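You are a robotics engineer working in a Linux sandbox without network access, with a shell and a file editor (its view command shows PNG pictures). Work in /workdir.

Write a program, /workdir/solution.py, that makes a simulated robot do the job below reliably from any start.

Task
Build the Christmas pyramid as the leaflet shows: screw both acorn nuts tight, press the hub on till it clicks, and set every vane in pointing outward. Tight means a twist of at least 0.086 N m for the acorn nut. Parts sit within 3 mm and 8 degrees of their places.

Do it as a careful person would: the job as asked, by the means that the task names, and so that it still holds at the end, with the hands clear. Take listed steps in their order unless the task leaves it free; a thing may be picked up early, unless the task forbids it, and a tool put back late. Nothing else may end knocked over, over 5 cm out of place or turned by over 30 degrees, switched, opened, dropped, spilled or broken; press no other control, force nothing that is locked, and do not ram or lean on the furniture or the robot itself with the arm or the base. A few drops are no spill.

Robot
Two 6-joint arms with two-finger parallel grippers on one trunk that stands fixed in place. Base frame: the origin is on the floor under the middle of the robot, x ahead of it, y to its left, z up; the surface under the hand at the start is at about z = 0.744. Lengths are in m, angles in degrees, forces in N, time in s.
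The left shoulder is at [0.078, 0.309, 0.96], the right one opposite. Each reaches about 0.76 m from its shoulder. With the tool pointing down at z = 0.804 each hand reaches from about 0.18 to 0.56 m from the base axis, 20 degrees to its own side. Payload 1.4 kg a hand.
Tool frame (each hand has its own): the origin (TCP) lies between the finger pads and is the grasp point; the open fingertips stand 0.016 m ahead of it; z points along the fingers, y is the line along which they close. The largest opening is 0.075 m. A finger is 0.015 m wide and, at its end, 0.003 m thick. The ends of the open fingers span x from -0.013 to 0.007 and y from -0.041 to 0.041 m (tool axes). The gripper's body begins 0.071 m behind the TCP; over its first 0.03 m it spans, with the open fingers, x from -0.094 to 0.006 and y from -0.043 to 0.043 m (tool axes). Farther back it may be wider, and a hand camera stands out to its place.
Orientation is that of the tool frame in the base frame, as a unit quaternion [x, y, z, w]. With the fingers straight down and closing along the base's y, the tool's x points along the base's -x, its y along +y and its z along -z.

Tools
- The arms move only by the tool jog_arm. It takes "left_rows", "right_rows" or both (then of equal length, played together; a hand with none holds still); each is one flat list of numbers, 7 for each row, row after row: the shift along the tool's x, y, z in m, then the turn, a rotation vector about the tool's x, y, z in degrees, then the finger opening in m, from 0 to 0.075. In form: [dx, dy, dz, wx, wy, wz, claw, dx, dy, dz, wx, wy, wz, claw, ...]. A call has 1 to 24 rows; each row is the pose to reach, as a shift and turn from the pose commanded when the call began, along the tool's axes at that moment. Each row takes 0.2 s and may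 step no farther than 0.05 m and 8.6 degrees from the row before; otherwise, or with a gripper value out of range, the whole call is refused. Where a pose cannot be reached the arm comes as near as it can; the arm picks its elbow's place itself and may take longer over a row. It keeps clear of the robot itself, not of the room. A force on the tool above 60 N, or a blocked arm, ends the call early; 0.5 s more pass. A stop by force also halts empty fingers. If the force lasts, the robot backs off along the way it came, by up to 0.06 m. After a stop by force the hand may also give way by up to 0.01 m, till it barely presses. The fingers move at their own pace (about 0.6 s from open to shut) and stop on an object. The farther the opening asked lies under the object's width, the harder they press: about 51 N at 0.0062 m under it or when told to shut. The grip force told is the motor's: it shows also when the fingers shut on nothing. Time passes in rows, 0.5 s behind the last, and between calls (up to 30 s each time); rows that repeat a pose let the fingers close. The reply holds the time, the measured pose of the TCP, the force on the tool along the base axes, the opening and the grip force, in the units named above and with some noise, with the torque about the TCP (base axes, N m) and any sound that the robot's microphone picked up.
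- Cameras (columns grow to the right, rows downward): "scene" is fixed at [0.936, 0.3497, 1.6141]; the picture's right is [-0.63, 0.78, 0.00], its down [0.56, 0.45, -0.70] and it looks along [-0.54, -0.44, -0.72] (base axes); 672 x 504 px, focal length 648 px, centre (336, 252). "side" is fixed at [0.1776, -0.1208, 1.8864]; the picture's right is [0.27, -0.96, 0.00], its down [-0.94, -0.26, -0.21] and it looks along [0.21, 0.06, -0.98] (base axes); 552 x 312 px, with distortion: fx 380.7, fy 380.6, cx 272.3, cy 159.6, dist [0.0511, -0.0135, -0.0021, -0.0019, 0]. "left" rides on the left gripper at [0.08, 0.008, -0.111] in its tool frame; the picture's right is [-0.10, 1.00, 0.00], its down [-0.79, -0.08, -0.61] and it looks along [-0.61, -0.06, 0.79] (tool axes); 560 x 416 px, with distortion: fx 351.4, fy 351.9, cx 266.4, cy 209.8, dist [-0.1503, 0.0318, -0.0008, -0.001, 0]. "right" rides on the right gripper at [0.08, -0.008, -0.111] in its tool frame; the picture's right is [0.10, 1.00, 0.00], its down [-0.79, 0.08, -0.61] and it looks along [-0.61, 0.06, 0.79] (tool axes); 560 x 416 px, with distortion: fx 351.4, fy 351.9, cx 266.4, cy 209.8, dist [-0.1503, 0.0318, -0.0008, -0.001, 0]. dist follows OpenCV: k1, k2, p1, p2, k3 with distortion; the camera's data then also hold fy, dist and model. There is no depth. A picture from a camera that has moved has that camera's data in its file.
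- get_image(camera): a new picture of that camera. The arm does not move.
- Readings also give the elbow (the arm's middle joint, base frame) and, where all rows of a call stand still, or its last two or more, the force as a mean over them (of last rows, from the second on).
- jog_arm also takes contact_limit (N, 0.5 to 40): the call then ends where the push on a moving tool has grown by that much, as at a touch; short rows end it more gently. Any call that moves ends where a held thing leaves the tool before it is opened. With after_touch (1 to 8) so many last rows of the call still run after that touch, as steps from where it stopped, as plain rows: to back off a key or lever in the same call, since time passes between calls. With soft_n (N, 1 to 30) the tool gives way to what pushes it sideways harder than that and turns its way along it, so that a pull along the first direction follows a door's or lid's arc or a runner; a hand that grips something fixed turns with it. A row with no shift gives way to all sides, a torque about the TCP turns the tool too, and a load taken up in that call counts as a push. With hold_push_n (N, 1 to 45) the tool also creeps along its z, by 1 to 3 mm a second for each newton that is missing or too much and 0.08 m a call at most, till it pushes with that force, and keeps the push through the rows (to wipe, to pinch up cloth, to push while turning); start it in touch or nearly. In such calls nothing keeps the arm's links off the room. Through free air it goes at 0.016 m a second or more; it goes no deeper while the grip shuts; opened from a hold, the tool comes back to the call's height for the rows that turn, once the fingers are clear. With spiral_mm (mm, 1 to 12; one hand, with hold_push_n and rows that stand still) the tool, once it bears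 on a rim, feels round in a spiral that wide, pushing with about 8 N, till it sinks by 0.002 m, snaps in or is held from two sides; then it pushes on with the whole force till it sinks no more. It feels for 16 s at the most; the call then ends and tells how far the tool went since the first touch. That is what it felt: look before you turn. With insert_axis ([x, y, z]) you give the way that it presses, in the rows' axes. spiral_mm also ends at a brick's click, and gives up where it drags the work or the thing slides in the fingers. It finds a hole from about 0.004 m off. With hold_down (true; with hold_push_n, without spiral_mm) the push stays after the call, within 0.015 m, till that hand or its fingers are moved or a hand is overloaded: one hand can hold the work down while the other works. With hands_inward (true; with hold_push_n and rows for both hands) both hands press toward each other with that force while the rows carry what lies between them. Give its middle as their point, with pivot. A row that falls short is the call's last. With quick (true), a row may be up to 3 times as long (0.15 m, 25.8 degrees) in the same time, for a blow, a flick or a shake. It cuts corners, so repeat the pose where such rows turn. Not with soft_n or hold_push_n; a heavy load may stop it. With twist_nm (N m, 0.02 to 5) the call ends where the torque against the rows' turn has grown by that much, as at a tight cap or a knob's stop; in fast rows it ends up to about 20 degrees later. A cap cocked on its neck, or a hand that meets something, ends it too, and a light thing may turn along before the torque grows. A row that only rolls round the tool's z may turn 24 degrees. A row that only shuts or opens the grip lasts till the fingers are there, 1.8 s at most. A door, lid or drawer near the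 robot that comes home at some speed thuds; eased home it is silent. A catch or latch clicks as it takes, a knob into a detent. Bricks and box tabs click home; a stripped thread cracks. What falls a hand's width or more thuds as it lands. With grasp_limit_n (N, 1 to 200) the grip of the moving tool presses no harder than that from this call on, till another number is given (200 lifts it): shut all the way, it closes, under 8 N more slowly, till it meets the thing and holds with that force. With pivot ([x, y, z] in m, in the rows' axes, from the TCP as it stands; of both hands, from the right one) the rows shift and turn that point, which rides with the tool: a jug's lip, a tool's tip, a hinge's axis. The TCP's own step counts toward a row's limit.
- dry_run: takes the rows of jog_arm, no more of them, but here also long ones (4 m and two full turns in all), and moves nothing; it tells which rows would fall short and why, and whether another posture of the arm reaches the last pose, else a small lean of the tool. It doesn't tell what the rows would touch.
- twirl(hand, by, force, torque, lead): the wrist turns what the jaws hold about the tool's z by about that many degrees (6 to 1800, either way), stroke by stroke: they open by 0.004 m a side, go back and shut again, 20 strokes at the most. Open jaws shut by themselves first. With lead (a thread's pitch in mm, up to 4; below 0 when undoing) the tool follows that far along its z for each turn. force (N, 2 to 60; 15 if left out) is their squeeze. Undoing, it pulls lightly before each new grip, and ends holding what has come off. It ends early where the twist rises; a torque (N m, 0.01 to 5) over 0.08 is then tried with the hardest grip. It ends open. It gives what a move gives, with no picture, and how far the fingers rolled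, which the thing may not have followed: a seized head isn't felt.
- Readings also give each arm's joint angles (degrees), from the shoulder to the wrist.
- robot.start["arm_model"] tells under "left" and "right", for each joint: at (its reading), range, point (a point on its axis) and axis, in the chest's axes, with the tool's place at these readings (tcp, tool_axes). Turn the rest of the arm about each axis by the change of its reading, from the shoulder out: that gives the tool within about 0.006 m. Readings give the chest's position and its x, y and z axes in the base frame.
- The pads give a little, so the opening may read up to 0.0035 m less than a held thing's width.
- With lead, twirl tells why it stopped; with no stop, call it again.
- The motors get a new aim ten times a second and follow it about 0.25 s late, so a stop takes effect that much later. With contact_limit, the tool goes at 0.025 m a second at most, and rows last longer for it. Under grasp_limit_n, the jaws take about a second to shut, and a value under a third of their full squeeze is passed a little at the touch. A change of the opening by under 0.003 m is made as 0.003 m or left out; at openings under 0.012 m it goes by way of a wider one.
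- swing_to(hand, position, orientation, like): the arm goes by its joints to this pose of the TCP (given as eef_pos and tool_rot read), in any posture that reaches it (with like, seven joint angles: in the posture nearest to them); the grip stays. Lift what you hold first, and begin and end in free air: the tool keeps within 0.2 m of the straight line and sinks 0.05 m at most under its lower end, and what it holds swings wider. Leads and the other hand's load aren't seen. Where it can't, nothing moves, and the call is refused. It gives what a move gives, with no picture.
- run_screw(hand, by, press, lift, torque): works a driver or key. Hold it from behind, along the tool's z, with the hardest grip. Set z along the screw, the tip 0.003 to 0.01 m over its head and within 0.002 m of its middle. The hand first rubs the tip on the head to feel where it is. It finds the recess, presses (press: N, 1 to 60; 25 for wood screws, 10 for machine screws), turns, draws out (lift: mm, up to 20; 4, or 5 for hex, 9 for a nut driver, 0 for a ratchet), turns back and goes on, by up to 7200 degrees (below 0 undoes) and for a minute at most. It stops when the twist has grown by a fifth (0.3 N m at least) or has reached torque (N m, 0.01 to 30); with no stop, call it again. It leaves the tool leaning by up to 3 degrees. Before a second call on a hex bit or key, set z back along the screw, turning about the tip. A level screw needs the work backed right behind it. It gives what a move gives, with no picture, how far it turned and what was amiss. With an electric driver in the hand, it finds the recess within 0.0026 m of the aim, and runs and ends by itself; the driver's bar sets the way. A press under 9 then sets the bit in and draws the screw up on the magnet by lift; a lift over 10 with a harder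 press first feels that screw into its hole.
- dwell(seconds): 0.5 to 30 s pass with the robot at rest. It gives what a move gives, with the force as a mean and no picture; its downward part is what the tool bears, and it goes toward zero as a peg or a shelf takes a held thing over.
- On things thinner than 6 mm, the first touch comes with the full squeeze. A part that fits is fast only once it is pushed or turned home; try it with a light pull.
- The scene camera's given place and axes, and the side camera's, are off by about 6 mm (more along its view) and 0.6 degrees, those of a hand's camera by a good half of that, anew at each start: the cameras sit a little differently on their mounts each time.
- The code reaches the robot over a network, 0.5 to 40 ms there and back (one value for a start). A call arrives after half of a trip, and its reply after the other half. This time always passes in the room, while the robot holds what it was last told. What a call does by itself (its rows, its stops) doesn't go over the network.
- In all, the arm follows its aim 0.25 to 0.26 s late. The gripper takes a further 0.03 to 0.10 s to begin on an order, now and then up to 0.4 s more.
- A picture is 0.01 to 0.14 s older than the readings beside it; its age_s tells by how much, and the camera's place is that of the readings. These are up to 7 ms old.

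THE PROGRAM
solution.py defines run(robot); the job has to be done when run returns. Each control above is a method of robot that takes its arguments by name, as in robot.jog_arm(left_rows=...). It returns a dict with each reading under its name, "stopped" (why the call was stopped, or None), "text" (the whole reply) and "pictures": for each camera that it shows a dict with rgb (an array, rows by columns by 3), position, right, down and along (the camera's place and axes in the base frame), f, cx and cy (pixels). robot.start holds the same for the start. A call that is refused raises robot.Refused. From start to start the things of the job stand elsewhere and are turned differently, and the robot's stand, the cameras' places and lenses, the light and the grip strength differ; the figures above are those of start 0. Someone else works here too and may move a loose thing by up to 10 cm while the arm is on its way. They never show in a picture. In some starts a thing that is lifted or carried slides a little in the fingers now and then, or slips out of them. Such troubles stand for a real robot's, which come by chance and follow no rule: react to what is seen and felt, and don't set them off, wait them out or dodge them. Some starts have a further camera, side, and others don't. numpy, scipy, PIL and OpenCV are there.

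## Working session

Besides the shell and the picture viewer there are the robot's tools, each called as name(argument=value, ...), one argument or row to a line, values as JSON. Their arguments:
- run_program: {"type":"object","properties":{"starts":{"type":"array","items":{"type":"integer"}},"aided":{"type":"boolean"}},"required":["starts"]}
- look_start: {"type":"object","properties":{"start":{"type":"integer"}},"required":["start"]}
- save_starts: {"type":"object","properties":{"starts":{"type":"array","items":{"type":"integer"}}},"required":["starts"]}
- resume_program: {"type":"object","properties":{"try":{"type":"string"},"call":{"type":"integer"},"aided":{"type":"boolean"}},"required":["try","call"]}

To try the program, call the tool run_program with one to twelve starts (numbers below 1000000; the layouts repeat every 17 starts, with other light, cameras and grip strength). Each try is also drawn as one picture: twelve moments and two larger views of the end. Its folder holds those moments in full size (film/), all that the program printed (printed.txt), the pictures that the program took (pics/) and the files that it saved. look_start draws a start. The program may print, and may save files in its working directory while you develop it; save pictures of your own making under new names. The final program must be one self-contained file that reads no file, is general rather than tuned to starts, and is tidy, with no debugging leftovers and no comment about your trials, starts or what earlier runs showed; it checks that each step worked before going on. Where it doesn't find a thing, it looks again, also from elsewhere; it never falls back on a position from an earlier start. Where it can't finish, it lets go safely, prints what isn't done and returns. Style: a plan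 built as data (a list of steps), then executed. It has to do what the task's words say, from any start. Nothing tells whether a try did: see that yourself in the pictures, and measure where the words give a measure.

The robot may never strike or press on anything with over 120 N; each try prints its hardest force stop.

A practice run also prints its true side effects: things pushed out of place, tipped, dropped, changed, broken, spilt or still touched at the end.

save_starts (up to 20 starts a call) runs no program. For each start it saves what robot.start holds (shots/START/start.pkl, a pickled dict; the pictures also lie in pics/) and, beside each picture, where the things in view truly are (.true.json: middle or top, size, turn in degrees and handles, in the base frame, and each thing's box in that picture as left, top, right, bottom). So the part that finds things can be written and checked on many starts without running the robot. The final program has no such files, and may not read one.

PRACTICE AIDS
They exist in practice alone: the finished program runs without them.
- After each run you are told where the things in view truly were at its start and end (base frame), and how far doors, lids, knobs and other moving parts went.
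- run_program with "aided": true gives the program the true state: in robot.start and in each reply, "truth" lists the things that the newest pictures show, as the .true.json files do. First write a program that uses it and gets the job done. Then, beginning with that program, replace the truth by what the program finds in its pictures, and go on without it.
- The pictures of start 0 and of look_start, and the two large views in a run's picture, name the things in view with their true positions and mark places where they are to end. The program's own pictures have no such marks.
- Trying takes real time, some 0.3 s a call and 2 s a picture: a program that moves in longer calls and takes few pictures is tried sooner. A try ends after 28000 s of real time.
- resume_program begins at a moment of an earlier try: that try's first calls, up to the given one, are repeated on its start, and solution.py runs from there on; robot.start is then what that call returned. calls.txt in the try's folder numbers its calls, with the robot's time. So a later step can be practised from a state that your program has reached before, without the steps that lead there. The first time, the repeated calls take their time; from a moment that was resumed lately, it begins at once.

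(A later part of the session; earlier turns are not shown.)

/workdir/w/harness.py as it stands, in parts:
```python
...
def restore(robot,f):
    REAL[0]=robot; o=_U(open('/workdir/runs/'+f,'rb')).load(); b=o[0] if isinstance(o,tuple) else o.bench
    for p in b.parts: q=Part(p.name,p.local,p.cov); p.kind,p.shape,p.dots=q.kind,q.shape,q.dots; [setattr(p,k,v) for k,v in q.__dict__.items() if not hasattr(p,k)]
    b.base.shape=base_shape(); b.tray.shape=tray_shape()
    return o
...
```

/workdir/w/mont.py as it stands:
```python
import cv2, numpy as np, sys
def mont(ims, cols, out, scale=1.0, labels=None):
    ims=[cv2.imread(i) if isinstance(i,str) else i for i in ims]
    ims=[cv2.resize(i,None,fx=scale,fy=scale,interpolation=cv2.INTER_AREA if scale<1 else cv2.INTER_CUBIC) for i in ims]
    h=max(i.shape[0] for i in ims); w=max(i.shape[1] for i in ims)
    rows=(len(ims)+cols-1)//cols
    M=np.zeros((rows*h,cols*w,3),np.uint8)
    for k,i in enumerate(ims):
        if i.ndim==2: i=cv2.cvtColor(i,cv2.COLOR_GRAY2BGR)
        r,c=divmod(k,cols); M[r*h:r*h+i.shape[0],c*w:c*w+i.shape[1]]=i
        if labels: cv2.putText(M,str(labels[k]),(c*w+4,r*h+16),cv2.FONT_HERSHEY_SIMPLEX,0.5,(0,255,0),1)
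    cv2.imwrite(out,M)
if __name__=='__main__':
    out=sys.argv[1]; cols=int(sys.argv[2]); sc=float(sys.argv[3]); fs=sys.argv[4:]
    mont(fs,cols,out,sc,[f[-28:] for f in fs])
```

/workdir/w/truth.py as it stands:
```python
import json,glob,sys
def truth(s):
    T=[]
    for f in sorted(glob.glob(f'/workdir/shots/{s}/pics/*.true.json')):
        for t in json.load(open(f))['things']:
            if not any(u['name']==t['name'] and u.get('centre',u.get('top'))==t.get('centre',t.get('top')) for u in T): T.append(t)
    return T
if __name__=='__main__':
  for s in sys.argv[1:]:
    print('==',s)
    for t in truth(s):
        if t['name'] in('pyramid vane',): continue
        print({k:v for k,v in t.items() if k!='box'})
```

run_program(
  starts=[0,1,2,3,4,6,7,8,9,10,11,12],
)

```text
start 0: the program ran to its end; ended at 37 s after 21 calls; force stops 0; side effects: none; picture: runs/029_start0/film.png
truly, at the start (base frame, m): carousel with spindle middle [0.526, 0.007, 0.835], turned -171.0 degrees; turned angel middle [0.485, 0.249, 0.769], turned -110.0 degrees; turned spruce middle [0.336, 0.182, 0.781], turned 5.0 degrees; turned pillar middle [0.557, 0.122, 0.829], turned -96.0 degrees; turned pillar middle [0.563, 0.182, 0.829], turned -96.0 degrees; cross beam middle [0.28, -0.152, 0.769], turned -96.0 degrees; pyramid vane middle [0.472, -0.351, 0.782], turned -6.0 degrees; pyramid vane middle [0.464, -0.431, 0.782], turned -6.0 degrees; pyramid vane middle [0.456, -0.511, 0.782], turned -6.0 degrees; pyramid vane middle [0.322, -0.337, 0.782], turned -6.0 degrees; pyramid vane middle [0.314, -0.416, 0.782], turned -6.0 degrees; pyramid vane middle [0.307, -0.496, 0.782], turned -6.0 degrees; wax tea light middle [0.341, 0.044, 0.764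], turned 177.0 degrees; wax tea light middle [0.269, 0.069, 0.759], turned -146.0 degrees; wax tea light middle [0.332, 0.135, 0.764], turned -96.0 degrees; wax tea light middle [0.336, 0.26, 0.758], turned -126.0 degrees
truly, at the end (base frame, m): carousel with spindle middle [0.526, 0.007, 0.835], turned -171.0 degrees; turned angel middle [0.485, 0.249, 0.769], turned -110.0 degrees; turned spruce middle [0.336, 0.182, 0.781], turned 5.0 degrees; turned pillar middle [0.557, 0.122, 0.829], turned -96.0 degrees; turned pillar middle [0.563, 0.182, 0.829], turned -96.0 degrees; cross beam middle [0.28, -0.152, 0.769], turned -96.0 degrees; pyramid vane middle [0.472, -0.351, 0.782], turned -6.0 degrees; pyramid vane middle [0.464, -0.431, 0.782], turned -6.0 degrees; pyramid vane middle [0.456, -0.511, 0.782], turned -6.0 degrees; pyramid vane middle [0.322, -0.337, 0.782], turned -6.0 degrees; pyramid vane middle [0.314, -0.416, 0.782], turned -6.0 degrees; pyramid vane middle [0.307, -0.496, 0.782], turned -6.0 degrees; wax tea light middle [0.341, 0.044, 0.764], turned 177.0 degrees; wax tea light middle [0.269, 0.069, 0.759], turned -146.0 degrees; wax tea light middle [0.332, 0.135, 0.764], turned -96.0 degrees; wax tea light middle [0.336, 0.26, 0.758], turned -126.0 degrees

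start 1: the program ran to its end; ended at 32 s after 20 calls; force stops 0; side effects: none; picture: runs/029_start1/film.png
truly, at the start (base frame, m): carousel with spindle middle [0.505, 0.116, 0.828], turned -57.0 degrees; turned angel middle [0.36, 0.215, 0.773], turned 146.0 degrees; turned spruce middle [0.524, 0.371, 0.747], turned 47.0 degrees; turned pillar middle [0.52, 0.217, 0.822], turned -87.0 degrees; turned pillar middle [0.517, 0.277, 0.822], turned -87.0 degrees; cross beam middle [0.286, -0.095, 0.762], turned -87.0 degrees; pyramid vane middle [0.506, -0.264, 0.775], turned 3.0 degrees; pyramid vane middle [0.51, -0.344, 0.775], turned 3.0 degrees; pyramid vane middle [0.514, -0.424, 0.775], turned 3.0 degrees; pyramid vane middle [0.356, -0.272, 0.775], turned 3.0 degrees; pyramid vane middle [0.36, -0.352, 0.775], turned 3.0 degrees; pyramid vane middle [0.364, -0.432, 0.775], turned 3.0 degrees; wax tea light middle [0.303, 0.056, 0.757], turned -87.0 degrees; wax tea light middle [0.251, 0.303, 0.757], turned 43.0 degrees; wax tea light middle [0.284, 0.226, 0.757], turned 105.0 degrees; wax tea light middle [0.396, 0.319, 0.753], turned 1.0 degrees
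truly, at the end (base frame, m): carousel with spindle middle [0.505, 0.116, 0.828], turned -57.0 degrees; turned angel middle [0.36, 0.215, 0.773], turned 146.0 degrees; turned spruce middle [0.524, 0.371, 0.747], turned 47.0 degrees; turned pillar middle [0.52, 0.217, 0.822], turned -87.0 degrees; turned pillar middle [0.517, 0.277, 0.822], turned -87.0 degrees; cross beam middle [0.286, -0.095, 0.762], turned -87.0 degrees; pyramid vane middle [0.506, -0.264, 0.775], turned 3.0 degrees; pyramid vane middle [0.51, -0.344, 0.775], turned 3.0 degrees; pyramid vane middle [0.514, -0.424, 0.775], turned 3.0 degrees; pyramid vane middle [0.356, -0.272, 0.775], turned 3.0 degrees; pyramid vane middle [0.36, -0.352, 0.775], turned 3.0 degrees; pyramid vane middle [0.364, -0.432, 0.775], turned 3.0 degrees; wax tea light middle [0.303, 0.056, 0.757], turned -87.0 degrees; wax tea light middle [0.251, 0.303, 0.757], turned 43.0 degrees; wax tea light middle [0.284, 0.226, 0.757], turned 105.0 degrees; wax tea light middle [0.396, 0.319, 0.753], turned 1.0 degrees

start 2: the program ran to its end; ended at 34 s after 21 calls; force stops 0; side effects: none; picture: runs/029_start2/film.png
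truly, at the start (base frame, m): carousel with spindle middle [0.525, 0.25, 0.83], turned -59.0 degrees; turned angel middle [0.443, 0.386, 0.776], turned -14.0 degrees; turned spruce middle [0.469, 0.499, 0.749], turned 173.0 degrees; turned pillar middle [0.544, 0.35, 0.825], turned -89.0 degrees; turned pillar middle [0.543, 0.41, 0.825], turned -89.0 degrees; cross beam middle [0.3, 0.046, 0.765], turned -89.0 degrees; pyramid vane middle [0.514, -0.131, 0.777], turned 1.0 degrees; pyramid vane middle [0.515, -0.21, 0.777], turned 1.0 degrees; pyramid vane middle [0.516, -0.29, 0.777], turned 1.0 degrees; pyramid vane middle [0.364, -0.133, 0.777], turned 1.0 degrees; pyramid vane middle [0.365, -0.213, 0.777], turned 1.0 degrees; pyramid vane middle [0.366, -0.293, 0.777], turned 1.0 degrees; wax tea light middle [0.278, 0.265, 0.76], turned 63.0 degrees; wax tea light middle [0.266, 0.404, 0.757], turned -71.0 degrees; wax tea light middle [0.35, 0.356, 0.76], turned 177.0 degrees; wax tea light middle [0.329, 0.432, 0.76], turned 6.0 degrees
truly, at the end (base frame, m): carousel with spindle middle [0.525, 0.25, 0.83], turned -59.0 degrees; turned angel middle [0.443, 0.386, 0.776], turned -14.0 degrees; turned spruce middle [0.469, 0.499, 0.749], turned 173.0 degrees; turned pillar middle [0.544, 0.35, 0.825], turned -89.0 degrees; turned pillar middle [0.543, 0.41, 0.825], turned -89.0 degrees; cross beam middle [0.3, 0.046, 0.765], turned -89.0 degrees; pyramid vane middle [0.514, -0.131, 0.777], turned 1.0 degrees; pyramid vane middle [0.515, -0.21, 0.777], turned 1.0 degrees; pyramid vane middle [0.516, -0.29, 0.777], turned 1.0 degrees; pyramid vane middle [0.364, -0.133, 0.777], turned 1.0 degrees; pyramid vane middle [0.365, -0.213, 0.777], turned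 1.0 degrees; pyramid vane middle [0.366, -0.293, 0.777], turned 1.0 degrees; wax tea light middle [0.278, 0.265, 0.76], turned 63.0 degrees; wax tea light middle [0.266, 0.404, 0.757], turned -71.0 degrees; wax tea light middle [0.35, 0.356, 0.76], turned 177.0 degrees; wax tea light middle [0.329, 0.432, 0.76], turned 6.0 degrees

start 3: the program ran to its end; ended at 34 s after 20 calls; force stops 0; side effects: none; picture: runs/029_start3/film.png
truly, at the start (base frame, m): carousel with spindle middle [0.507, 0.141, 0.823], turned -65.0 degrees; turned angel middle [0.439, 0.302, 0.769], turned -82.0 degrees; turned spruce middle [0.467, 0.392, 0.742], turned 174.0 degrees; turned pillar middle [0.535, 0.239, 0.818], turned -95.0 degrees; turned pillar middle [0.539, 0.299, 0.818], turned -95.0 degrees; cross beam middle [0.262, -0.04, 0.758], turned -95.0 degrees; pyramid vane middle [0.457, -0.236, 0.77], turned -5.0 degrees; pyramid vane middle [0.451, -0.316, 0.77], turned -5.0 degrees; pyramid vane middle [0.445, -0.395, 0.77], turned -5.0 degrees; pyramid vane middle [0.308, -0.224, 0.77], turned -5.0 degrees; pyramid vane middle [0.302, -0.304, 0.77], turned -5.0 degrees; pyramid vane middle [0.295, -0.383, 0.77], turned -5.0 degrees; wax tea light middle [0.298, 0.108, 0.753], turned -95.0 degrees; wax tea light middle [0.304, 0.178, 0.753], turned -95.0 degrees; wax tea light middle [0.309, 0.248, 0.753], turned -95.0 degrees; wax tea light middle [0.307, 0.306, 0.753], turned 179.0 degrees
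truly, at the end (base frame, m): carousel with spindle middle [0.507, 0.141, 0.823], turned -65.0 degrees; turned angel middle [0.439, 0.302, 0.769], turned -82.0 degrees; turned spruce middle [0.467, 0.392, 0.742], turned 174.0 degrees; turned pillar middle [0.535, 0.239, 0.818], turned -95.0 degrees; turned pillar middle [0.539, 0.299, 0.818], turned -95.0 degrees; cross beam middle [0.262, -0.04, 0.758], turned -95.0 degrees; pyramid vane middle [0.457, -0.236, 0.77], turned -5.0 degrees; pyramid vane middle [0.451, -0.316, 0.77], turned -5.0 degrees; pyramid vane middle [0.445, -0.395, 0.77], turned -5.0 degrees; pyramid vane middle [0.308, -0.224, 0.77], turned -5.0 degrees; pyramid vane middle [0.302, -0.304, 0.77], turned -5.0 degrees; pyramid vane middle [0.295, -0.383, 0.77], turned -5.0 degrees; wax tea light middle [0.298, 0.108, 0.753], turned -95.0 degrees; wax tea light middle [0.304, 0.178, 0.753], turned -95.0 degrees; wax tea light middle [0.309, 0.248, 0.753], turned -95.0 degrees; wax tea light middle [0.307, 0.306, 0.753], turned 179.0 degrees

start 4: the program ran to its end; ended at 36 s after 21 calls; force stops 0; side effects: none; picture: runs/029_start4/film.png
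truly, at the start (base frame, m): carousel with spindle middle [0.574, 0.069, 0.833], turned -76.0 degrees; turned angel middle [0.535, 0.187, 0.778], turned -119.0 degrees; turned spruce middle [0.564, 0.237, 0.779], turned -79.0 degrees; turned pillar middle [0.601, 0.181, 0.827], turned -91.0 degrees; turned pillar middle [0.602, 0.241, 0.827], turned -91.0 degrees; cross beam middle [0.346, -0.113, 0.767], turned -91.0 degrees; pyramid vane middle [0.552, -0.298, 0.78], turned -1.0 degrees; pyramid vane middle [0.55, -0.378, 0.78], turned -1.0 degrees; pyramid vane middle [0.549, -0.458, 0.78], turned -1.0 degrees; pyramid vane middle [0.402, -0.294, 0.78], turned -1.0 degrees; pyramid vane middle [0.4, -0.374, 0.78], turned -1.0 degrees; pyramid vane middle [0.399, -0.454, 0.78], turned -1.0 degrees; wax tea light middle [0.339, 0.043, 0.762], turned -13.0 degrees; wax tea light middle [0.307, 0.116, 0.75], turned 1.0 degrees; wax tea light middle [0.421, 0.225, 0.762], turned 128.0 degrees; wax tea light middle [0.411, 0.303, 0.756], turned -101.0 degrees
truly, at the end (base frame, m): carousel with spindle middle [0.574, 0.069, 0.833], turned -76.0 degrees; turned angel middle [0.535, 0.187, 0.778], turned -119.0 degrees; turned spruce middle [0.564, 0.237, 0.779], turned -79.0 degrees; turned pillar middle [0.601, 0.181, 0.827], turned -91.0 degrees; turned pillar middle [0.602, 0.241, 0.827], turned -91.0 degrees; cross beam middle [0.346, -0.113, 0.767], turned -91.0 degrees; pyramid vane middle [0.552, -0.298, 0.78], turned -1.0 degrees; pyramid vane middle [0.55, -0.378, 0.78], turned -1.0 degrees; pyramid vane middle [0.549, -0.458, 0.78], turned -1.0 degrees; pyramid vane middle [0.402, -0.294, 0.78], turned -1.0 degrees; pyramid vane middle [0.4, -0.374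, 0.78], turned -1.0 degrees; pyramid vane middle [0.399, -0.454, 0.78], turned -1.0 degrees; wax tea light middle [0.339, 0.043, 0.762], turned -13.0 degrees; wax tea light middle [0.307, 0.116, 0.75], turned 1.0 degrees; wax tea light middle [0.421, 0.225, 0.762], turned 128.0 degrees; wax tea light middle [0.411, 0.303, 0.756], turned -101.0 degrees

start 6: the program ran to its end; ended at 42 s after 23 calls; force stops 0; side effects: none; picture: runs/029_start6/film.png
truly, at the start (base frame, m): carousel with spindle middle [0.622, 0.17, 0.835], turned -66.0 degrees; turned angel middle [0.603, 0.423, 0.755], turned 163.0 degrees; turned spruce middle [0.5, 0.375, 0.781], turned 133.0 degrees; turned pillar middle [0.653, 0.267, 0.83], turned -96.0 degrees; turned pillar middle [0.66, 0.326, 0.83], turned -96.0 degrees; cross beam middle [0.372, -0.004, 0.77], turned -96.0 degrees; pyramid vane middle [0.561, -0.206, 0.782], turned -6.0 degrees; pyramid vane middle [0.552, -0.285, 0.782], turned -6.0 degrees; pyramid vane middle [0.543, -0.365, 0.782], turned -6.0 degrees; pyramid vane middle [0.412, -0.189, 0.782], turned -6.0 degrees; pyramid vane middle [0.403, -0.269, 0.782], turned -6.0 degrees; pyramid vane middle [0.394, -0.348, 0.782], turned -6.0 degrees; wax tea light middle [0.377, 0.13, 0.765], turned 150.0 degrees; wax tea light middle [0.42, 0.212, 0.765], turned -96.0 degrees; wax tea light middle [0.428, 0.282, 0.765], turned -96.0 degrees; wax tea light middle [0.54, 0.314, 0.765], turned -150.0 degrees
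truly, at the end (base frame, m): carousel with spindle middle [0.622, 0.17, 0.835], turned -66.0 degrees; turned angel middle [0.603, 0.423, 0.755], turned 163.0 degrees; turned spruce middle [0.5, 0.375, 0.781], turned 133.0 degrees; turned pillar middle [0.653, 0.267, 0.83], turned -96.0 degrees; turned pillar middle [0.66, 0.326, 0.83], turned -96.0 degrees; cross beam middle [0.372, -0.004, 0.77], turned -96.0 degrees; pyramid vane middle [0.561, -0.206, 0.782], turned -6.0 degrees; pyramid vane middle [0.552, -0.285, 0.782], turned -6.0 degrees; pyramid vane middle [0.543, -0.365, 0.782], turned -6.0 degrees; pyramid vane middle [0.412, -0.189, 0.782], turned -6.0 degrees; pyramid vane middle [0.403, -0.269, 0.782], turned -6.0 degrees; pyramid vane middle [0.394, -0.348, 0.782], turned -6.0 degrees; wax tea light middle [0.377, 0.13, 0.765], turned 150.0 degrees; wax tea light middle [0.42, 0.212, 0.765], turned -96.0 degrees; wax tea light middle [0.428, 0.282, 0.765], turned -96.0 degrees; wax tea light middle [0.54, 0.314, 0.765], turned -150.0 degrees

start 7: the program ran to its end; ended at 36 s after 21 calls; force stops 0; side effects: none; picture: runs/029_start7/film.png
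truly, at the start (base frame, m): carousel with spindle middle [0.564, -0.009, 0.832], turned -67.0 degrees; turned angel middle [0.419, 0.257, 0.751], turned -6.0 degrees; turned spruce middle [0.492, 0.242, 0.751], turned -10.0 degrees; turned pillar middle [0.596, 0.088, 0.826], turned -97.0 degrees; turned pillar middle [0.603, 0.148, 0.826], turned -97.0 degrees; cross beam middle [0.313, -0.18, 0.766], turned -97.0 degrees; pyramid vane middle [0.5, -0.384, 0.779], turned -7.0 degrees; pyramid vane middle [0.491, -0.463, 0.779], turned -7.0 degrees; pyramid vane middle [0.481, -0.543, 0.779], turned -7.0 degrees; pyramid vane middle [0.351, -0.366, 0.779], turned -7.0 degrees; pyramid vane middle [0.342, -0.445, 0.779], turned -7.0 degrees; pyramid vane middle [0.332, -0.525, 0.779], turned -7.0 degrees; wax tea light middle [0.334, -0.052, 0.761], turned -51.0 degrees; wax tea light middle [0.363, 0.036, 0.761], turned -97.0 degrees; wax tea light middle [0.455, 0.1, 0.761], turned 141.0 degrees; wax tea light middle [0.535, 0.098, 0.761], turned -31.0 degrees
truly, at the end (base frame, m): carousel with spindle middle [0.564, -0.009, 0.832], turned -67.0 degrees; turned angel middle [0.419, 0.257, 0.751], turned -6.0 degrees; turned spruce middle [0.492, 0.242, 0.751], turned -10.0 degrees; turned pillar middle [0.596, 0.088, 0.826], turned -97.0 degrees; turned pillar middle [0.603, 0.148, 0.826], turned -97.0 degrees; cross beam middle [0.313, -0.18, 0.766], turned -97.0 degrees; pyramid vane middle [0.5, -0.384, 0.779], turned -7.0 degrees; pyramid vane middle [0.491, -0.463, 0.779], turned -7.0 degrees; pyramid vane middle [0.481, -0.543, 0.779], turned -7.0 degrees; pyramid vane middle [0.351, -0.366, 0.779], turned -7.0 degrees; pyramid vane middle [0.342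, -0.445, 0.779], turned -7.0 degrees; pyramid vane middle [0.332, -0.525, 0.779], turned -7.0 degrees; wax tea light middle [0.334, -0.052, 0.761], turned -51.0 degrees; wax tea light middle [0.363, 0.036, 0.761], turned -97.0 degrees; wax tea light middle [0.455, 0.1, 0.761], turned 141.0 degrees; wax tea light middle [0.535, 0.098, 0.761], turned -31.0 degrees

start 8: the program ran to its end; ended at 33 s after 20 calls; force stops 0; side effects: none; picture: runs/029_start8/film.png
truly, at the start (base frame, m): carousel with spindle middle [0.63, 0.099, 0.828], turned -67.0 degrees; turned angel middle [0.582, 0.206, 0.774], turned -97.0 degrees; turned spruce middle [0.464, 0.28, 0.774], turned 98.0 degrees; turned pillar middle [0.661, 0.196, 0.823], turned -97.0 degrees; turned pillar middle [0.668, 0.256, 0.823], turned -97.0 degrees; cross beam middle [0.379, -0.073, 0.763], turned -97.0 degrees; pyramid vane middle [0.567, -0.276, 0.776], turned -7.0 degrees; pyramid vane middle [0.558, -0.355, 0.776], turned -7.0 degrees; pyramid vane middle [0.548, -0.435, 0.776], turned -7.0 degrees; pyramid vane middle [0.418, -0.258, 0.776], turned -7.0 degrees; pyramid vane middle [0.409, -0.338, 0.776], turned -7.0 degrees; pyramid vane middle [0.399, -0.417, 0.776], turned -7.0 degrees; wax tea light middle [0.39, 0.293, 0.754], turned 177.0 degrees; wax tea light middle [0.405, 0.15, 0.758], turned 173.0 degrees; wax tea light middle [0.436, 0.213, 0.758], turned -97.0 degrees; wax tea light middle [0.536, 0.311, 0.758], turned 148.0 degrees
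truly, at the end (base frame, m): carousel with spindle middle [0.63, 0.099, 0.828], turned -67.0 degrees; turned angel middle [0.582, 0.206, 0.774], turned -97.0 degrees; turned spruce middle [0.464, 0.28, 0.774], turned 98.0 degrees; turned pillar middle [0.661, 0.196, 0.823], turned -97.0 degrees; turned pillar middle [0.668, 0.256, 0.823], turned -97.0 degrees; cross beam middle [0.379, -0.073, 0.763], turned -97.0 degrees; pyramid vane middle [0.567, -0.276, 0.776], turned -7.0 degrees; pyramid vane middle [0.558, -0.355, 0.776], turned -7.0 degrees; pyramid vane middle [0.548, -0.435, 0.776], turned -7.0 degrees; pyramid vane middle [0.418, -0.258, 0.776], turned -7.0 degrees; pyramid vane middle [0.409, -0.338, 0.776], turned -7.0 degrees; pyramid vane middle [0.399, -0.417, 0.776], turned -7.0 degrees; wax tea light middle [0.39, 0.293, 0.754], turned 177.0 degrees; wax tea light middle [0.405, 0.15, 0.758], turned 173.0 degrees; wax tea light middle [0.436, 0.213, 0.758], turned -97.0 degrees; wax tea light middle [0.536, 0.311, 0.758], turned 148.0 degrees

start 9: the program ran to its end; ended at 39 s after 21 calls; force stops 0; side effects: none; picture: runs/029_start9/film.png
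truly, at the start (base frame, m): carousel with spindle middle [0.633, 0.006, 0.838], turned -64.0 degrees; turned angel middle [0.5, 0.262, 0.757], turned -177.0 degrees; turned spruce middle [0.569, 0.206, 0.784], turned 94.0 degrees; turned pillar middle [0.66, 0.104, 0.833], turned -94.0 degrees; turned pillar middle [0.664, 0.164, 0.833], turned -94.0 degrees; cross beam middle [0.39, -0.178, 0.773], turned -94.0 degrees; pyramid vane middle [0.587, -0.372, 0.785], turned -4.0 degrees; pyramid vane middle [0.581, -0.452, 0.785], turned -4.0 degrees; pyramid vane middle [0.575, -0.532, 0.785], turned -4.0 degrees; pyramid vane middle [0.437, -0.361, 0.785], turned -4.0 degrees; pyramid vane middle [0.432, -0.441, 0.785], turned -4.0 degrees; pyramid vane middle [0.426, -0.521, 0.785], turned -4.0 degrees; wax tea light middle [0.425, -0.03, 0.768], turned -94.0 degrees; wax tea light middle [0.43, 0.04, 0.768], turned -94.0 degrees; wax tea light middle [0.435, 0.11, 0.768], turned -94.0 degrees; wax tea light middle [0.433, 0.204, 0.768], turned 79.0 degrees
truly, at the end (base frame, m): carousel with spindle middle [0.633, 0.006, 0.838], turned -64.0 degrees; turned angel middle [0.5, 0.262, 0.757], turned -177.0 degrees; turned spruce middle [0.569, 0.206, 0.784], turned 94.0 degrees; turned pillar middle [0.66, 0.104, 0.833], turned -94.0 degrees; turned pillar middle [0.664, 0.164, 0.833], turned -94.0 degrees; cross beam middle [0.39, -0.178, 0.773], turned -94.0 degrees; pyramid vane middle [0.587, -0.372, 0.785], turned -4.0 degrees; pyramid vane middle [0.581, -0.452, 0.785], turned -4.0 degrees; pyramid vane middle [0.575, -0.532, 0.785], turned -4.0 degrees; pyramid vane middle [0.437, -0.361, 0.785], turned -4.0 degrees; pyramid vane middle [0.432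, -0.441, 0.785], turned -4.0 degrees; pyramid vane middle [0.426, -0.521, 0.785], turned -4.0 degrees; wax tea light middle [0.425, -0.03, 0.768], turned -94.0 degrees; wax tea light middle [0.43, 0.04, 0.768], turned -94.0 degrees; wax tea light middle [0.435, 0.11, 0.768], turned -94.0 degrees; wax tea light middle [0.433, 0.204, 0.768], turned 79.0 degrees

start 10: the program ran to its end; ended at 32 s after 20 calls; force stops 0; side effects: none; picture: runs/029_start10/film.png
truly, at the start (base frame, m): carousel with spindle middle [0.552, 0.218, 0.827], turned -60.0 degrees; turned angel middle [0.361, 0.332, 0.773], turned 67.0 degrees; turned spruce middle [0.513, 0.321, 0.773], turned -73.0 degrees; turned pillar middle [0.573, 0.318, 0.822], turned -90.0 degrees; turned pillar middle [0.573, 0.378, 0.822], turned -90.0 degrees; cross beam middle [0.321, 0.02, 0.762], turned -90.0 degrees; pyramid vane middle [0.53, -0.162, 0.775], turned 0.0 degrees; pyramid vane middle [0.529, -0.242, 0.775], turned 0.0 degrees; pyramid vane middle [0.529, -0.322, 0.775], turned 0.0 degrees; pyramid vane middle [0.38, -0.16, 0.775], turned 0.0 degrees; pyramid vane middle [0.379, -0.24, 0.775], turned 0.0 degrees; pyramid vane middle [0.379, -0.32, 0.775], turned 0.0 degrees; wax tea light middle [0.317, 0.155, 0.757], turned 86.0 degrees; wax tea light middle [0.306, 0.281, 0.757], turned -28.0 degrees; wax tea light middle [0.402, 0.411, 0.757], turned 94.0 degrees; wax tea light middle [0.348, 0.38, 0.757], turned -90.0 degrees
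truly, at the end (base frame, m): carousel with spindle middle [0.552, 0.218, 0.827], turned -60.0 degrees; turned angel middle [0.361, 0.332, 0.773], turned 67.0 degrees; turned spruce middle [0.513, 0.321, 0.773], turned -73.0 degrees; turned pillar middle [0.573, 0.318, 0.822], turned -90.0 degrees; turned pillar middle [0.573, 0.378, 0.822], turned -90.0 degrees; cross beam middle [0.321, 0.02, 0.762], turned -90.0 degrees; pyramid vane middle [0.53, -0.162, 0.775], turned 0.0 degrees; pyramid vane middle [0.529, -0.242, 0.775], turned 0.0 degrees; pyramid vane middle [0.529, -0.322, 0.775], turned 0.0 degrees; pyramid vane middle [0.38, -0.16, 0.775], turned 0.0 degrees; pyramid vane middle [0.379, -0.24, 0.775], turned 0.0 degrees; pyramid vane middle [0.379, -0.32, 0.775], turned 0.0 degrees; wax tea light middle [0.317, 0.155, 0.757], turned 86.0 degrees; wax tea light middle [0.306, 0.281, 0.757], turned -28.0 degrees; wax tea light middle [0.402, 0.411, 0.757], turned 94.0 degrees; wax tea light middle [0.348, 0.38, 0.757], turned -90.0 degrees

start 11: the program ran to its end; ended at 34 s after 20 calls; force stops 0; side effects: none; picture: runs/029_start11/film.png
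truly, at the start (base frame, m): carousel with spindle middle [0.474, 0.152, 0.84], turned -11.0 degrees; turned angel middle [0.359, 0.311, 0.785], turned -35.0 degrees; turned spruce middle [0.453, 0.38, 0.786], turned -97.0 degrees; turned pillar middle [0.504, 0.277, 0.834], turned -94.0 degrees; turned pillar middle [0.508, 0.336, 0.834], turned -94.0 degrees; cross beam middle [0.232, -0.003, 0.774], turned -94.0 degrees; pyramid vane middle [0.428, -0.199, 0.787], turned -4.0 degrees; pyramid vane middle [0.422, -0.279, 0.787], turned -4.0 degrees; pyramid vane middle [0.416, -0.359, 0.787], turned -4.0 degrees; pyramid vane middle [0.279, -0.188, 0.787], turned -4.0 degrees; pyramid vane middle [0.273, -0.267, 0.787], turned -4.0 degrees; pyramid vane middle [0.267, -0.347, 0.787], turned -4.0 degrees; wax tea light middle [0.243, 0.126, 0.769], turned 136.0 degrees; wax tea light middle [0.273, 0.214, 0.769], turned -94.0 degrees; wax tea light middle [0.269, 0.308, 0.769], turned -141.0 degrees; wax tea light middle [0.341, 0.399, 0.765], turned -47.0 degrees
truly, at the end (base frame, m): carousel with spindle middle [0.474, 0.152, 0.84], turned -11.0 degrees; turned angel middle [0.359, 0.311, 0.785], turned -35.0 degrees; turned spruce middle [0.453, 0.38, 0.786], turned -97.0 degrees; turned pillar middle [0.504, 0.277, 0.834], turned -94.0 degrees; turned pillar middle [0.508, 0.336, 0.834], turned -94.0 degrees; cross beam middle [0.232, -0.003, 0.774], turned -94.0 degrees; pyramid vane middle [0.428, -0.199, 0.787], turned -4.0 degrees; pyramid vane middle [0.422, -0.279, 0.787], turned -4.0 degrees; pyramid vane middle [0.416, -0.359, 0.787], turned -4.0 degrees; pyramid vane middle [0.279, -0.188, 0.787], turned -4.0 degrees; pyramid vane middle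 [0.273, -0.267, 0.787], turned -4.0 degrees; pyramid vane middle [0.267, -0.347, 0.787], turned -4.0 degrees; wax tea light middle [0.243, 0.126, 0.769], turned 136.0 degrees; wax tea light middle [0.273, 0.214, 0.769], turned -94.0 degrees; wax tea light middle [0.269, 0.308, 0.769], turned -141.0 degrees; wax tea light middle [0.341, 0.399, 0.765], turned -47.0 degrees

start 12: the program ran to its end; ended at 35 s after 20 calls; force stops 0; side effects: none; picture: runs/029_start12/film.png
truly, at the start (base frame, m): carousel with spindle middle [0.437, 0.206, 0.833], turned -58.0 degrees; turned angel middle [0.438, 0.471, 0.752], turned -171.0 degrees; turned spruce middle [0.344, 0.397, 0.778], turned -125.0 degrees; turned pillar middle [0.454, 0.306, 0.827], turned -88.0 degrees; turned pillar middle [0.452, 0.366, 0.827], turned -88.0 degrees; cross beam middle [0.215, -0.002, 0.767], turned -88.0 degrees; pyramid vane middle [0.432, -0.175, 0.78], turned 2.0 degrees; pyramid vane middle [0.435, -0.255, 0.78], turned 2.0 degrees; pyramid vane middle [0.437, -0.335, 0.78], turned 2.0 degrees; pyramid vane middle [0.282, -0.18, 0.78], turned 2.0 degrees; pyramid vane middle [0.285, -0.26, 0.78], turned 2.0 degrees; pyramid vane middle [0.288, -0.34, 0.78], turned 2.0 degrees; wax tea light middle [0.283, 0.255, 0.762], turned -177.0 degrees; wax tea light middle [0.232, 0.219, 0.762], turned -88.0 degrees; wax tea light middle [0.229, 0.288, 0.762], turned -88.0 degrees; wax tea light middle [0.246, 0.388, 0.762], turned 94.0 degrees
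truly, at the end (base frame, m): carousel with spindle middle [0.437, 0.206, 0.833], turned -58.0 degrees; turned angel middle [0.438, 0.471, 0.752], turned -171.0 degrees; turned spruce middle [0.344, 0.397, 0.778], turned -125.0 degrees; turned pillar middle [0.454, 0.306, 0.827], turned -88.0 degrees; turned pillar middle [0.452, 0.366, 0.827], turned -88.0 degrees; cross beam middle [0.215, -0.002, 0.767], turned -88.0 degrees; pyramid vane middle [0.432, -0.175, 0.78], turned 2.0 degrees; pyramid vane middle [0.435, -0.255, 0.78], turned 2.0 degrees; pyramid vane middle [0.437, -0.335, 0.78], turned 2.0 degrees; pyramid vane middle [0.282, -0.18, 0.78], turned 2.0 degrees; pyramid vane middle [0.285, -0.26, 0.78], turned 2.0 degrees; pyramid vane middle [0.288, -0.34, 0.78], turned 2.0 degrees; wax tea light middle [0.283, 0.255, 0.762], turned -177.0 degrees; wax tea light middle [0.232, 0.219, 0.762], turned -88.0 degrees; wax tea light middle [0.229, 0.288, 0.762], turned -88.0 degrees; wax tea light middle [0.246, 0.388, 0.762], turned 94.0 degrees
```

```bash
cd /workdir; for d in runs/029_*; do echo $d $(head -1 $d/log.txt | cut -c12-19) $(tail -1 $d/log.txt | cut -c12-) $(grep -o ' q 0...' $d/log.txt | cut -c4-) $(grep -E 'Error|Trouble:|!!' $d/log.txt); done; cat runs/029_start0/log.txt
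```

```text
runs/029_start0 05:02:13 05:02:50 2027 37.2 0.77 0.75 0.75 0.79 0.77 0.73 0.72
runs/029_start1 05:02:47 05:03:19 2027 31.9 0.76 0.73 0.83 0.85 0.77 0.73 0.80
runs/029_start10 05:02:47 05:03:22 2027 32.4 0.77 0.74 0.76 0.70 0.77 0.70 0.74
runs/029_start11 05:02:30 05:03:05 2027 33.5 0.76 0.73 0.77 0.80 0.81 0.72 0.72
runs/029_start12 05:02:27 05:03:02 2027 35.1 0.73 0.74 0.73 0.75 0.78 0.65 0.72
runs/029_start2 05:02:47 05:03:21 2027 33.5 0.73 0.75 0.72 0.69 0.77 0.68 0.74
runs/029_start3 05:02:13 05:02:49 2027 34.1 0.75 0.77 0.78 0.83 0.80 0.78 0.76
runs/029_start4 05:02:11 05:02:48 2027 35.9 0.77 0.75 0.79 0.79 0.82 0.71 0.78
runs/029_start6 05:02:29 05:03:09 2027 41.6 0.78 0.75 0.72 0.78 0.79 0.77 0.74
runs/029_start7 05:02:44 05:03:19 2027 36.2 0.75 0.70 0.77 0.79 0.77 0.74 0.76
runs/029_start8 05:02:29 05:03:04 2027 32.6 0.74 0.72 0.75 0.67 0.73 0.60 0.68
runs/029_start9 05:02:14 05:02:51 2027 39.0 0.77 0.73 0.78 0.73 0.77 0.74 0.73
Mon Jan  4 05:02:13 2027
  look 3 right q 0.77 [-3.76  0.42 -1.11 -1.39  2.65  1.42] base [1.24 0.57 0.01]
6.2 [  2.62  -6.81 117.8   63.41  89.99   4.52]
  look 5 right q 0.75 [ 1.18  1.31  3.46 -0.31 -0.05 -0.27] base [ 0.01  0.96 -0.03]
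9.6 [ 16.59  19.04 103.23  49.37  86.22 -16.  ]
  look 10 left q 0.75 [-4.63  6.14 -1.1  -0.26 -0.61  5.6 ] base [-0.39 -0.14 -0.01]
21.8 [43.45 36.76 58.61 79.23 89.4   5.1 ]
  look 12 left q 0.79 [ 0.71  0.47 -0.71  0.33 -0.13  0.29] base [-0.15 -0.24  0.02]
24.4 [ 39.92  34.48  71.    79.61  91.18 -20.31]
  look 14 left q 0.77 [-0.28 -3.44  0.62 -0.27  0.   -0.14] base [-0.31 -0.14  0.03]
27.4 [ 18.25  28.9   81.09  65.39  87.33 -23.09]
  look 16 left q 0.73 [ 0.46 -0.3   0.62 -0.22 -0.09 -0.13] base [0. 0. 0.]
30.7 [14.89 19.18 93.31 72.63 88.01 20.09]
  look 18 left q 0.72 [ 0.18  0.39  0.22 -0.06 -0.08  0.28] base [0. 0. 0.]
33.0 [11.19 28.17 82.19 64.31 89.91  0.19]
CHECKPOINT s
Mon Jan  4 05:02:50 2027 37.2
```

```bash
cd /workdir && python3 - <<'E'
import cv2,numpy as np,glob
ims=[]
for s in (2,8,9):
    ims+=[cv2.resize(cv2.imread(f),(480,356),interpolation=cv2.INTER_AREA) for f in sorted(glob.glob(f'runs/029_start{s}/o*.jpg'))[3:]]
cv2.imwrite('w/a.png',np.vstack([np.hstack(ims[k:k+4]) for k in range(0,12,4)]))
E
```

```text
(no output)
```

View /workdir/w/a.png

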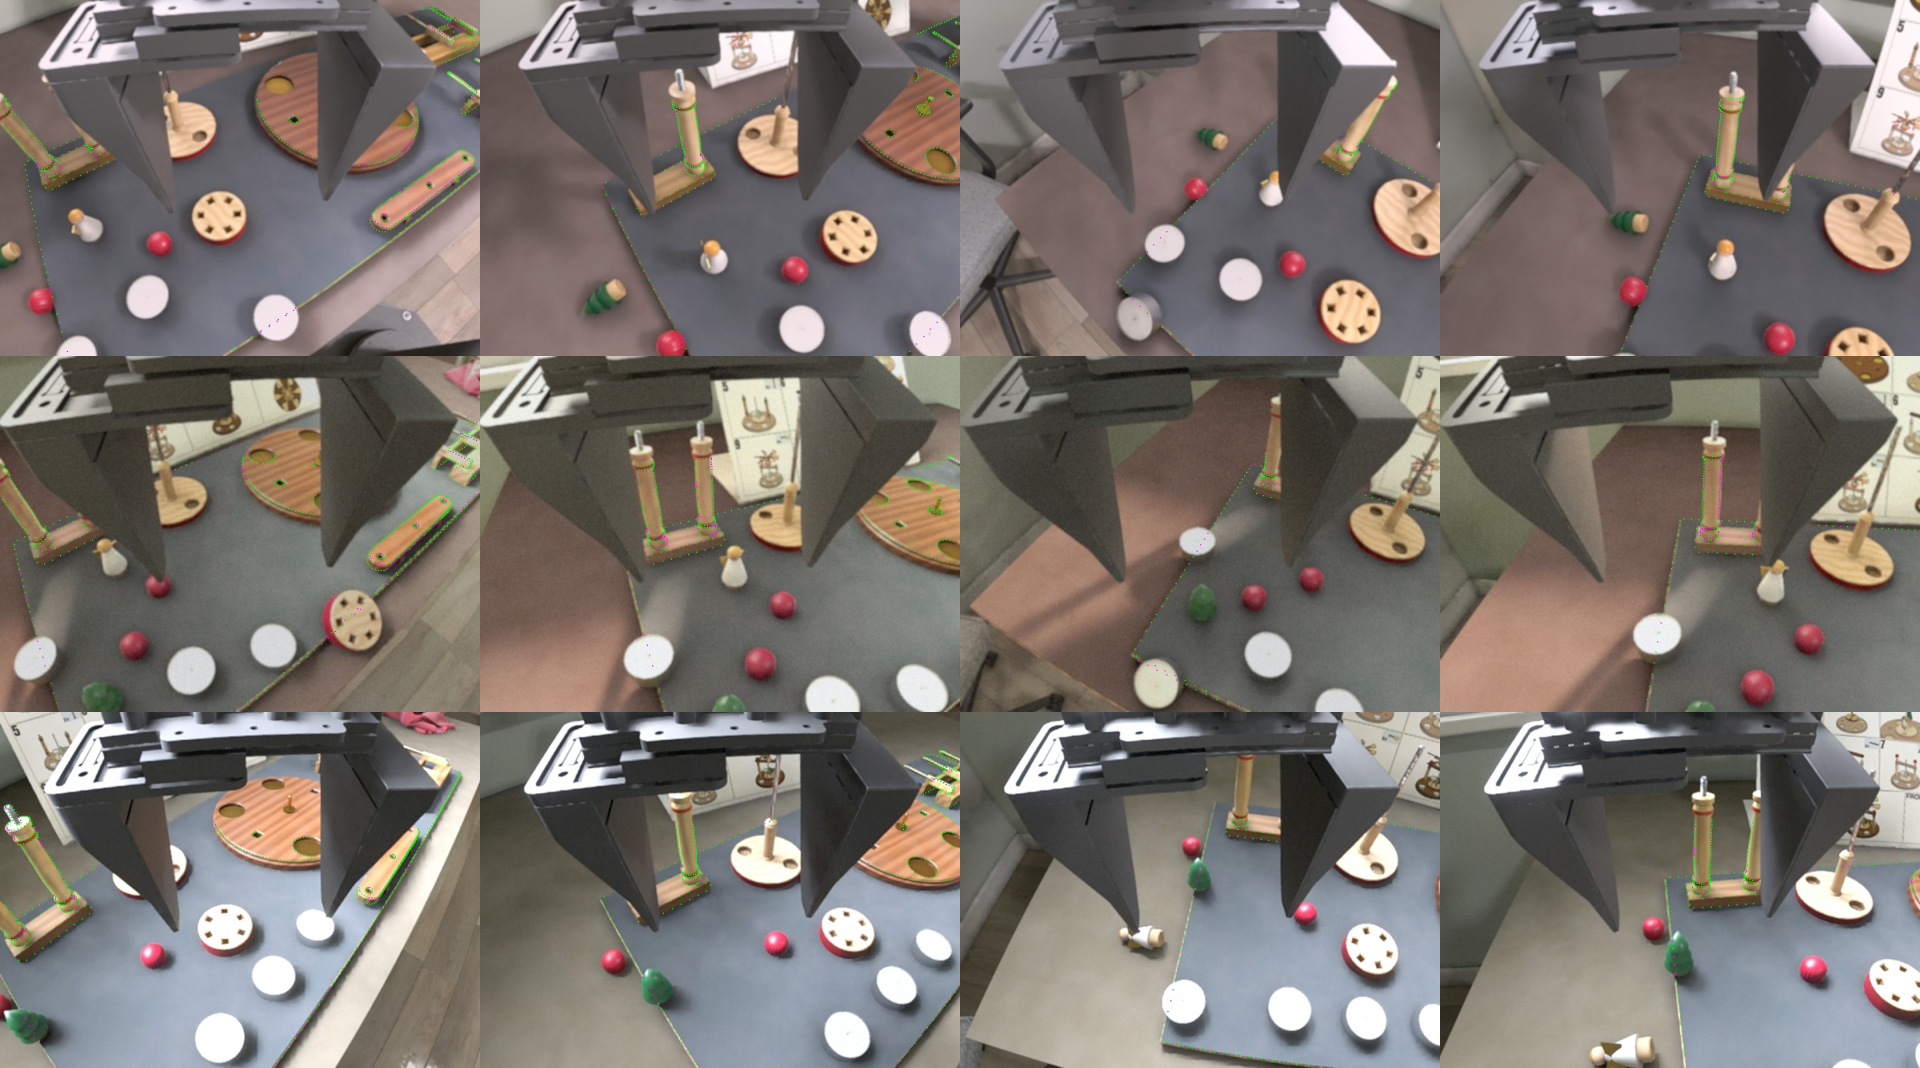

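```bash
cd /workdir && cat > w/t20.py <<'E'
from harness import *
def paints(v):
    logs=np.log(v.smooth+8); g=logs.mean(2); logs=logs-.7*np.median((logs-g[...,None])[::4,::4],axis=(0,1))
    r,gr,b=np.moveaxis(logs,-1,0)
    grey=v.smooth.mean(2).astype(np.uint8); bright=g-np.log(cv2.medianBlur(grey,161)+8.)
    ramp=lambda x,a,b:np.clip((x-a)/(b-a),0,1)
    red=ramp(r-gr-np.maximum(gr-b,0),.3,.55); green=ramp(gr-np.maximum(r,b-.05),.04,.16)
    white=ramp(bright,.1,.3)*ramp(np.abs(r-b),.3,.15)
    wood=np.maximum(ramp(gr-b,.08,.2)*ramp(r-gr,-.02,.05)*ramp(r-gr,.5,.35)*ramp(bright,-.25,0),ramp(v.smooth[...,0],225,245))
    return red,green,white,wood
ims=[]
for s in (0,1,2,3,4,6,7,8,9,10,11,12):
    b,V=restore(None,f'029_start{s}/ck_s.pkl'); v=V[4]; P=paints(v)
    im=sum(p[...,None]*np.array(c) for p,c in zip(P,((0,0,255),(0,255,0),(255,120,0),(0,140,200)))).clip(0,255)
    ims.append(cv2.resize(np.hstack([v.rgb[::-1,::-1,::-1],im[::-1,::-1]]).astype(np.uint8),(640,238),interpolation=cv2.INTER_AREA))
cv2.imwrite('w/a.png',np.vstack([np.hstack(ims[k:k+3]) for k in range(0,12,3)]))
E
python3 w/t20.py
```

```text
(no output)
```

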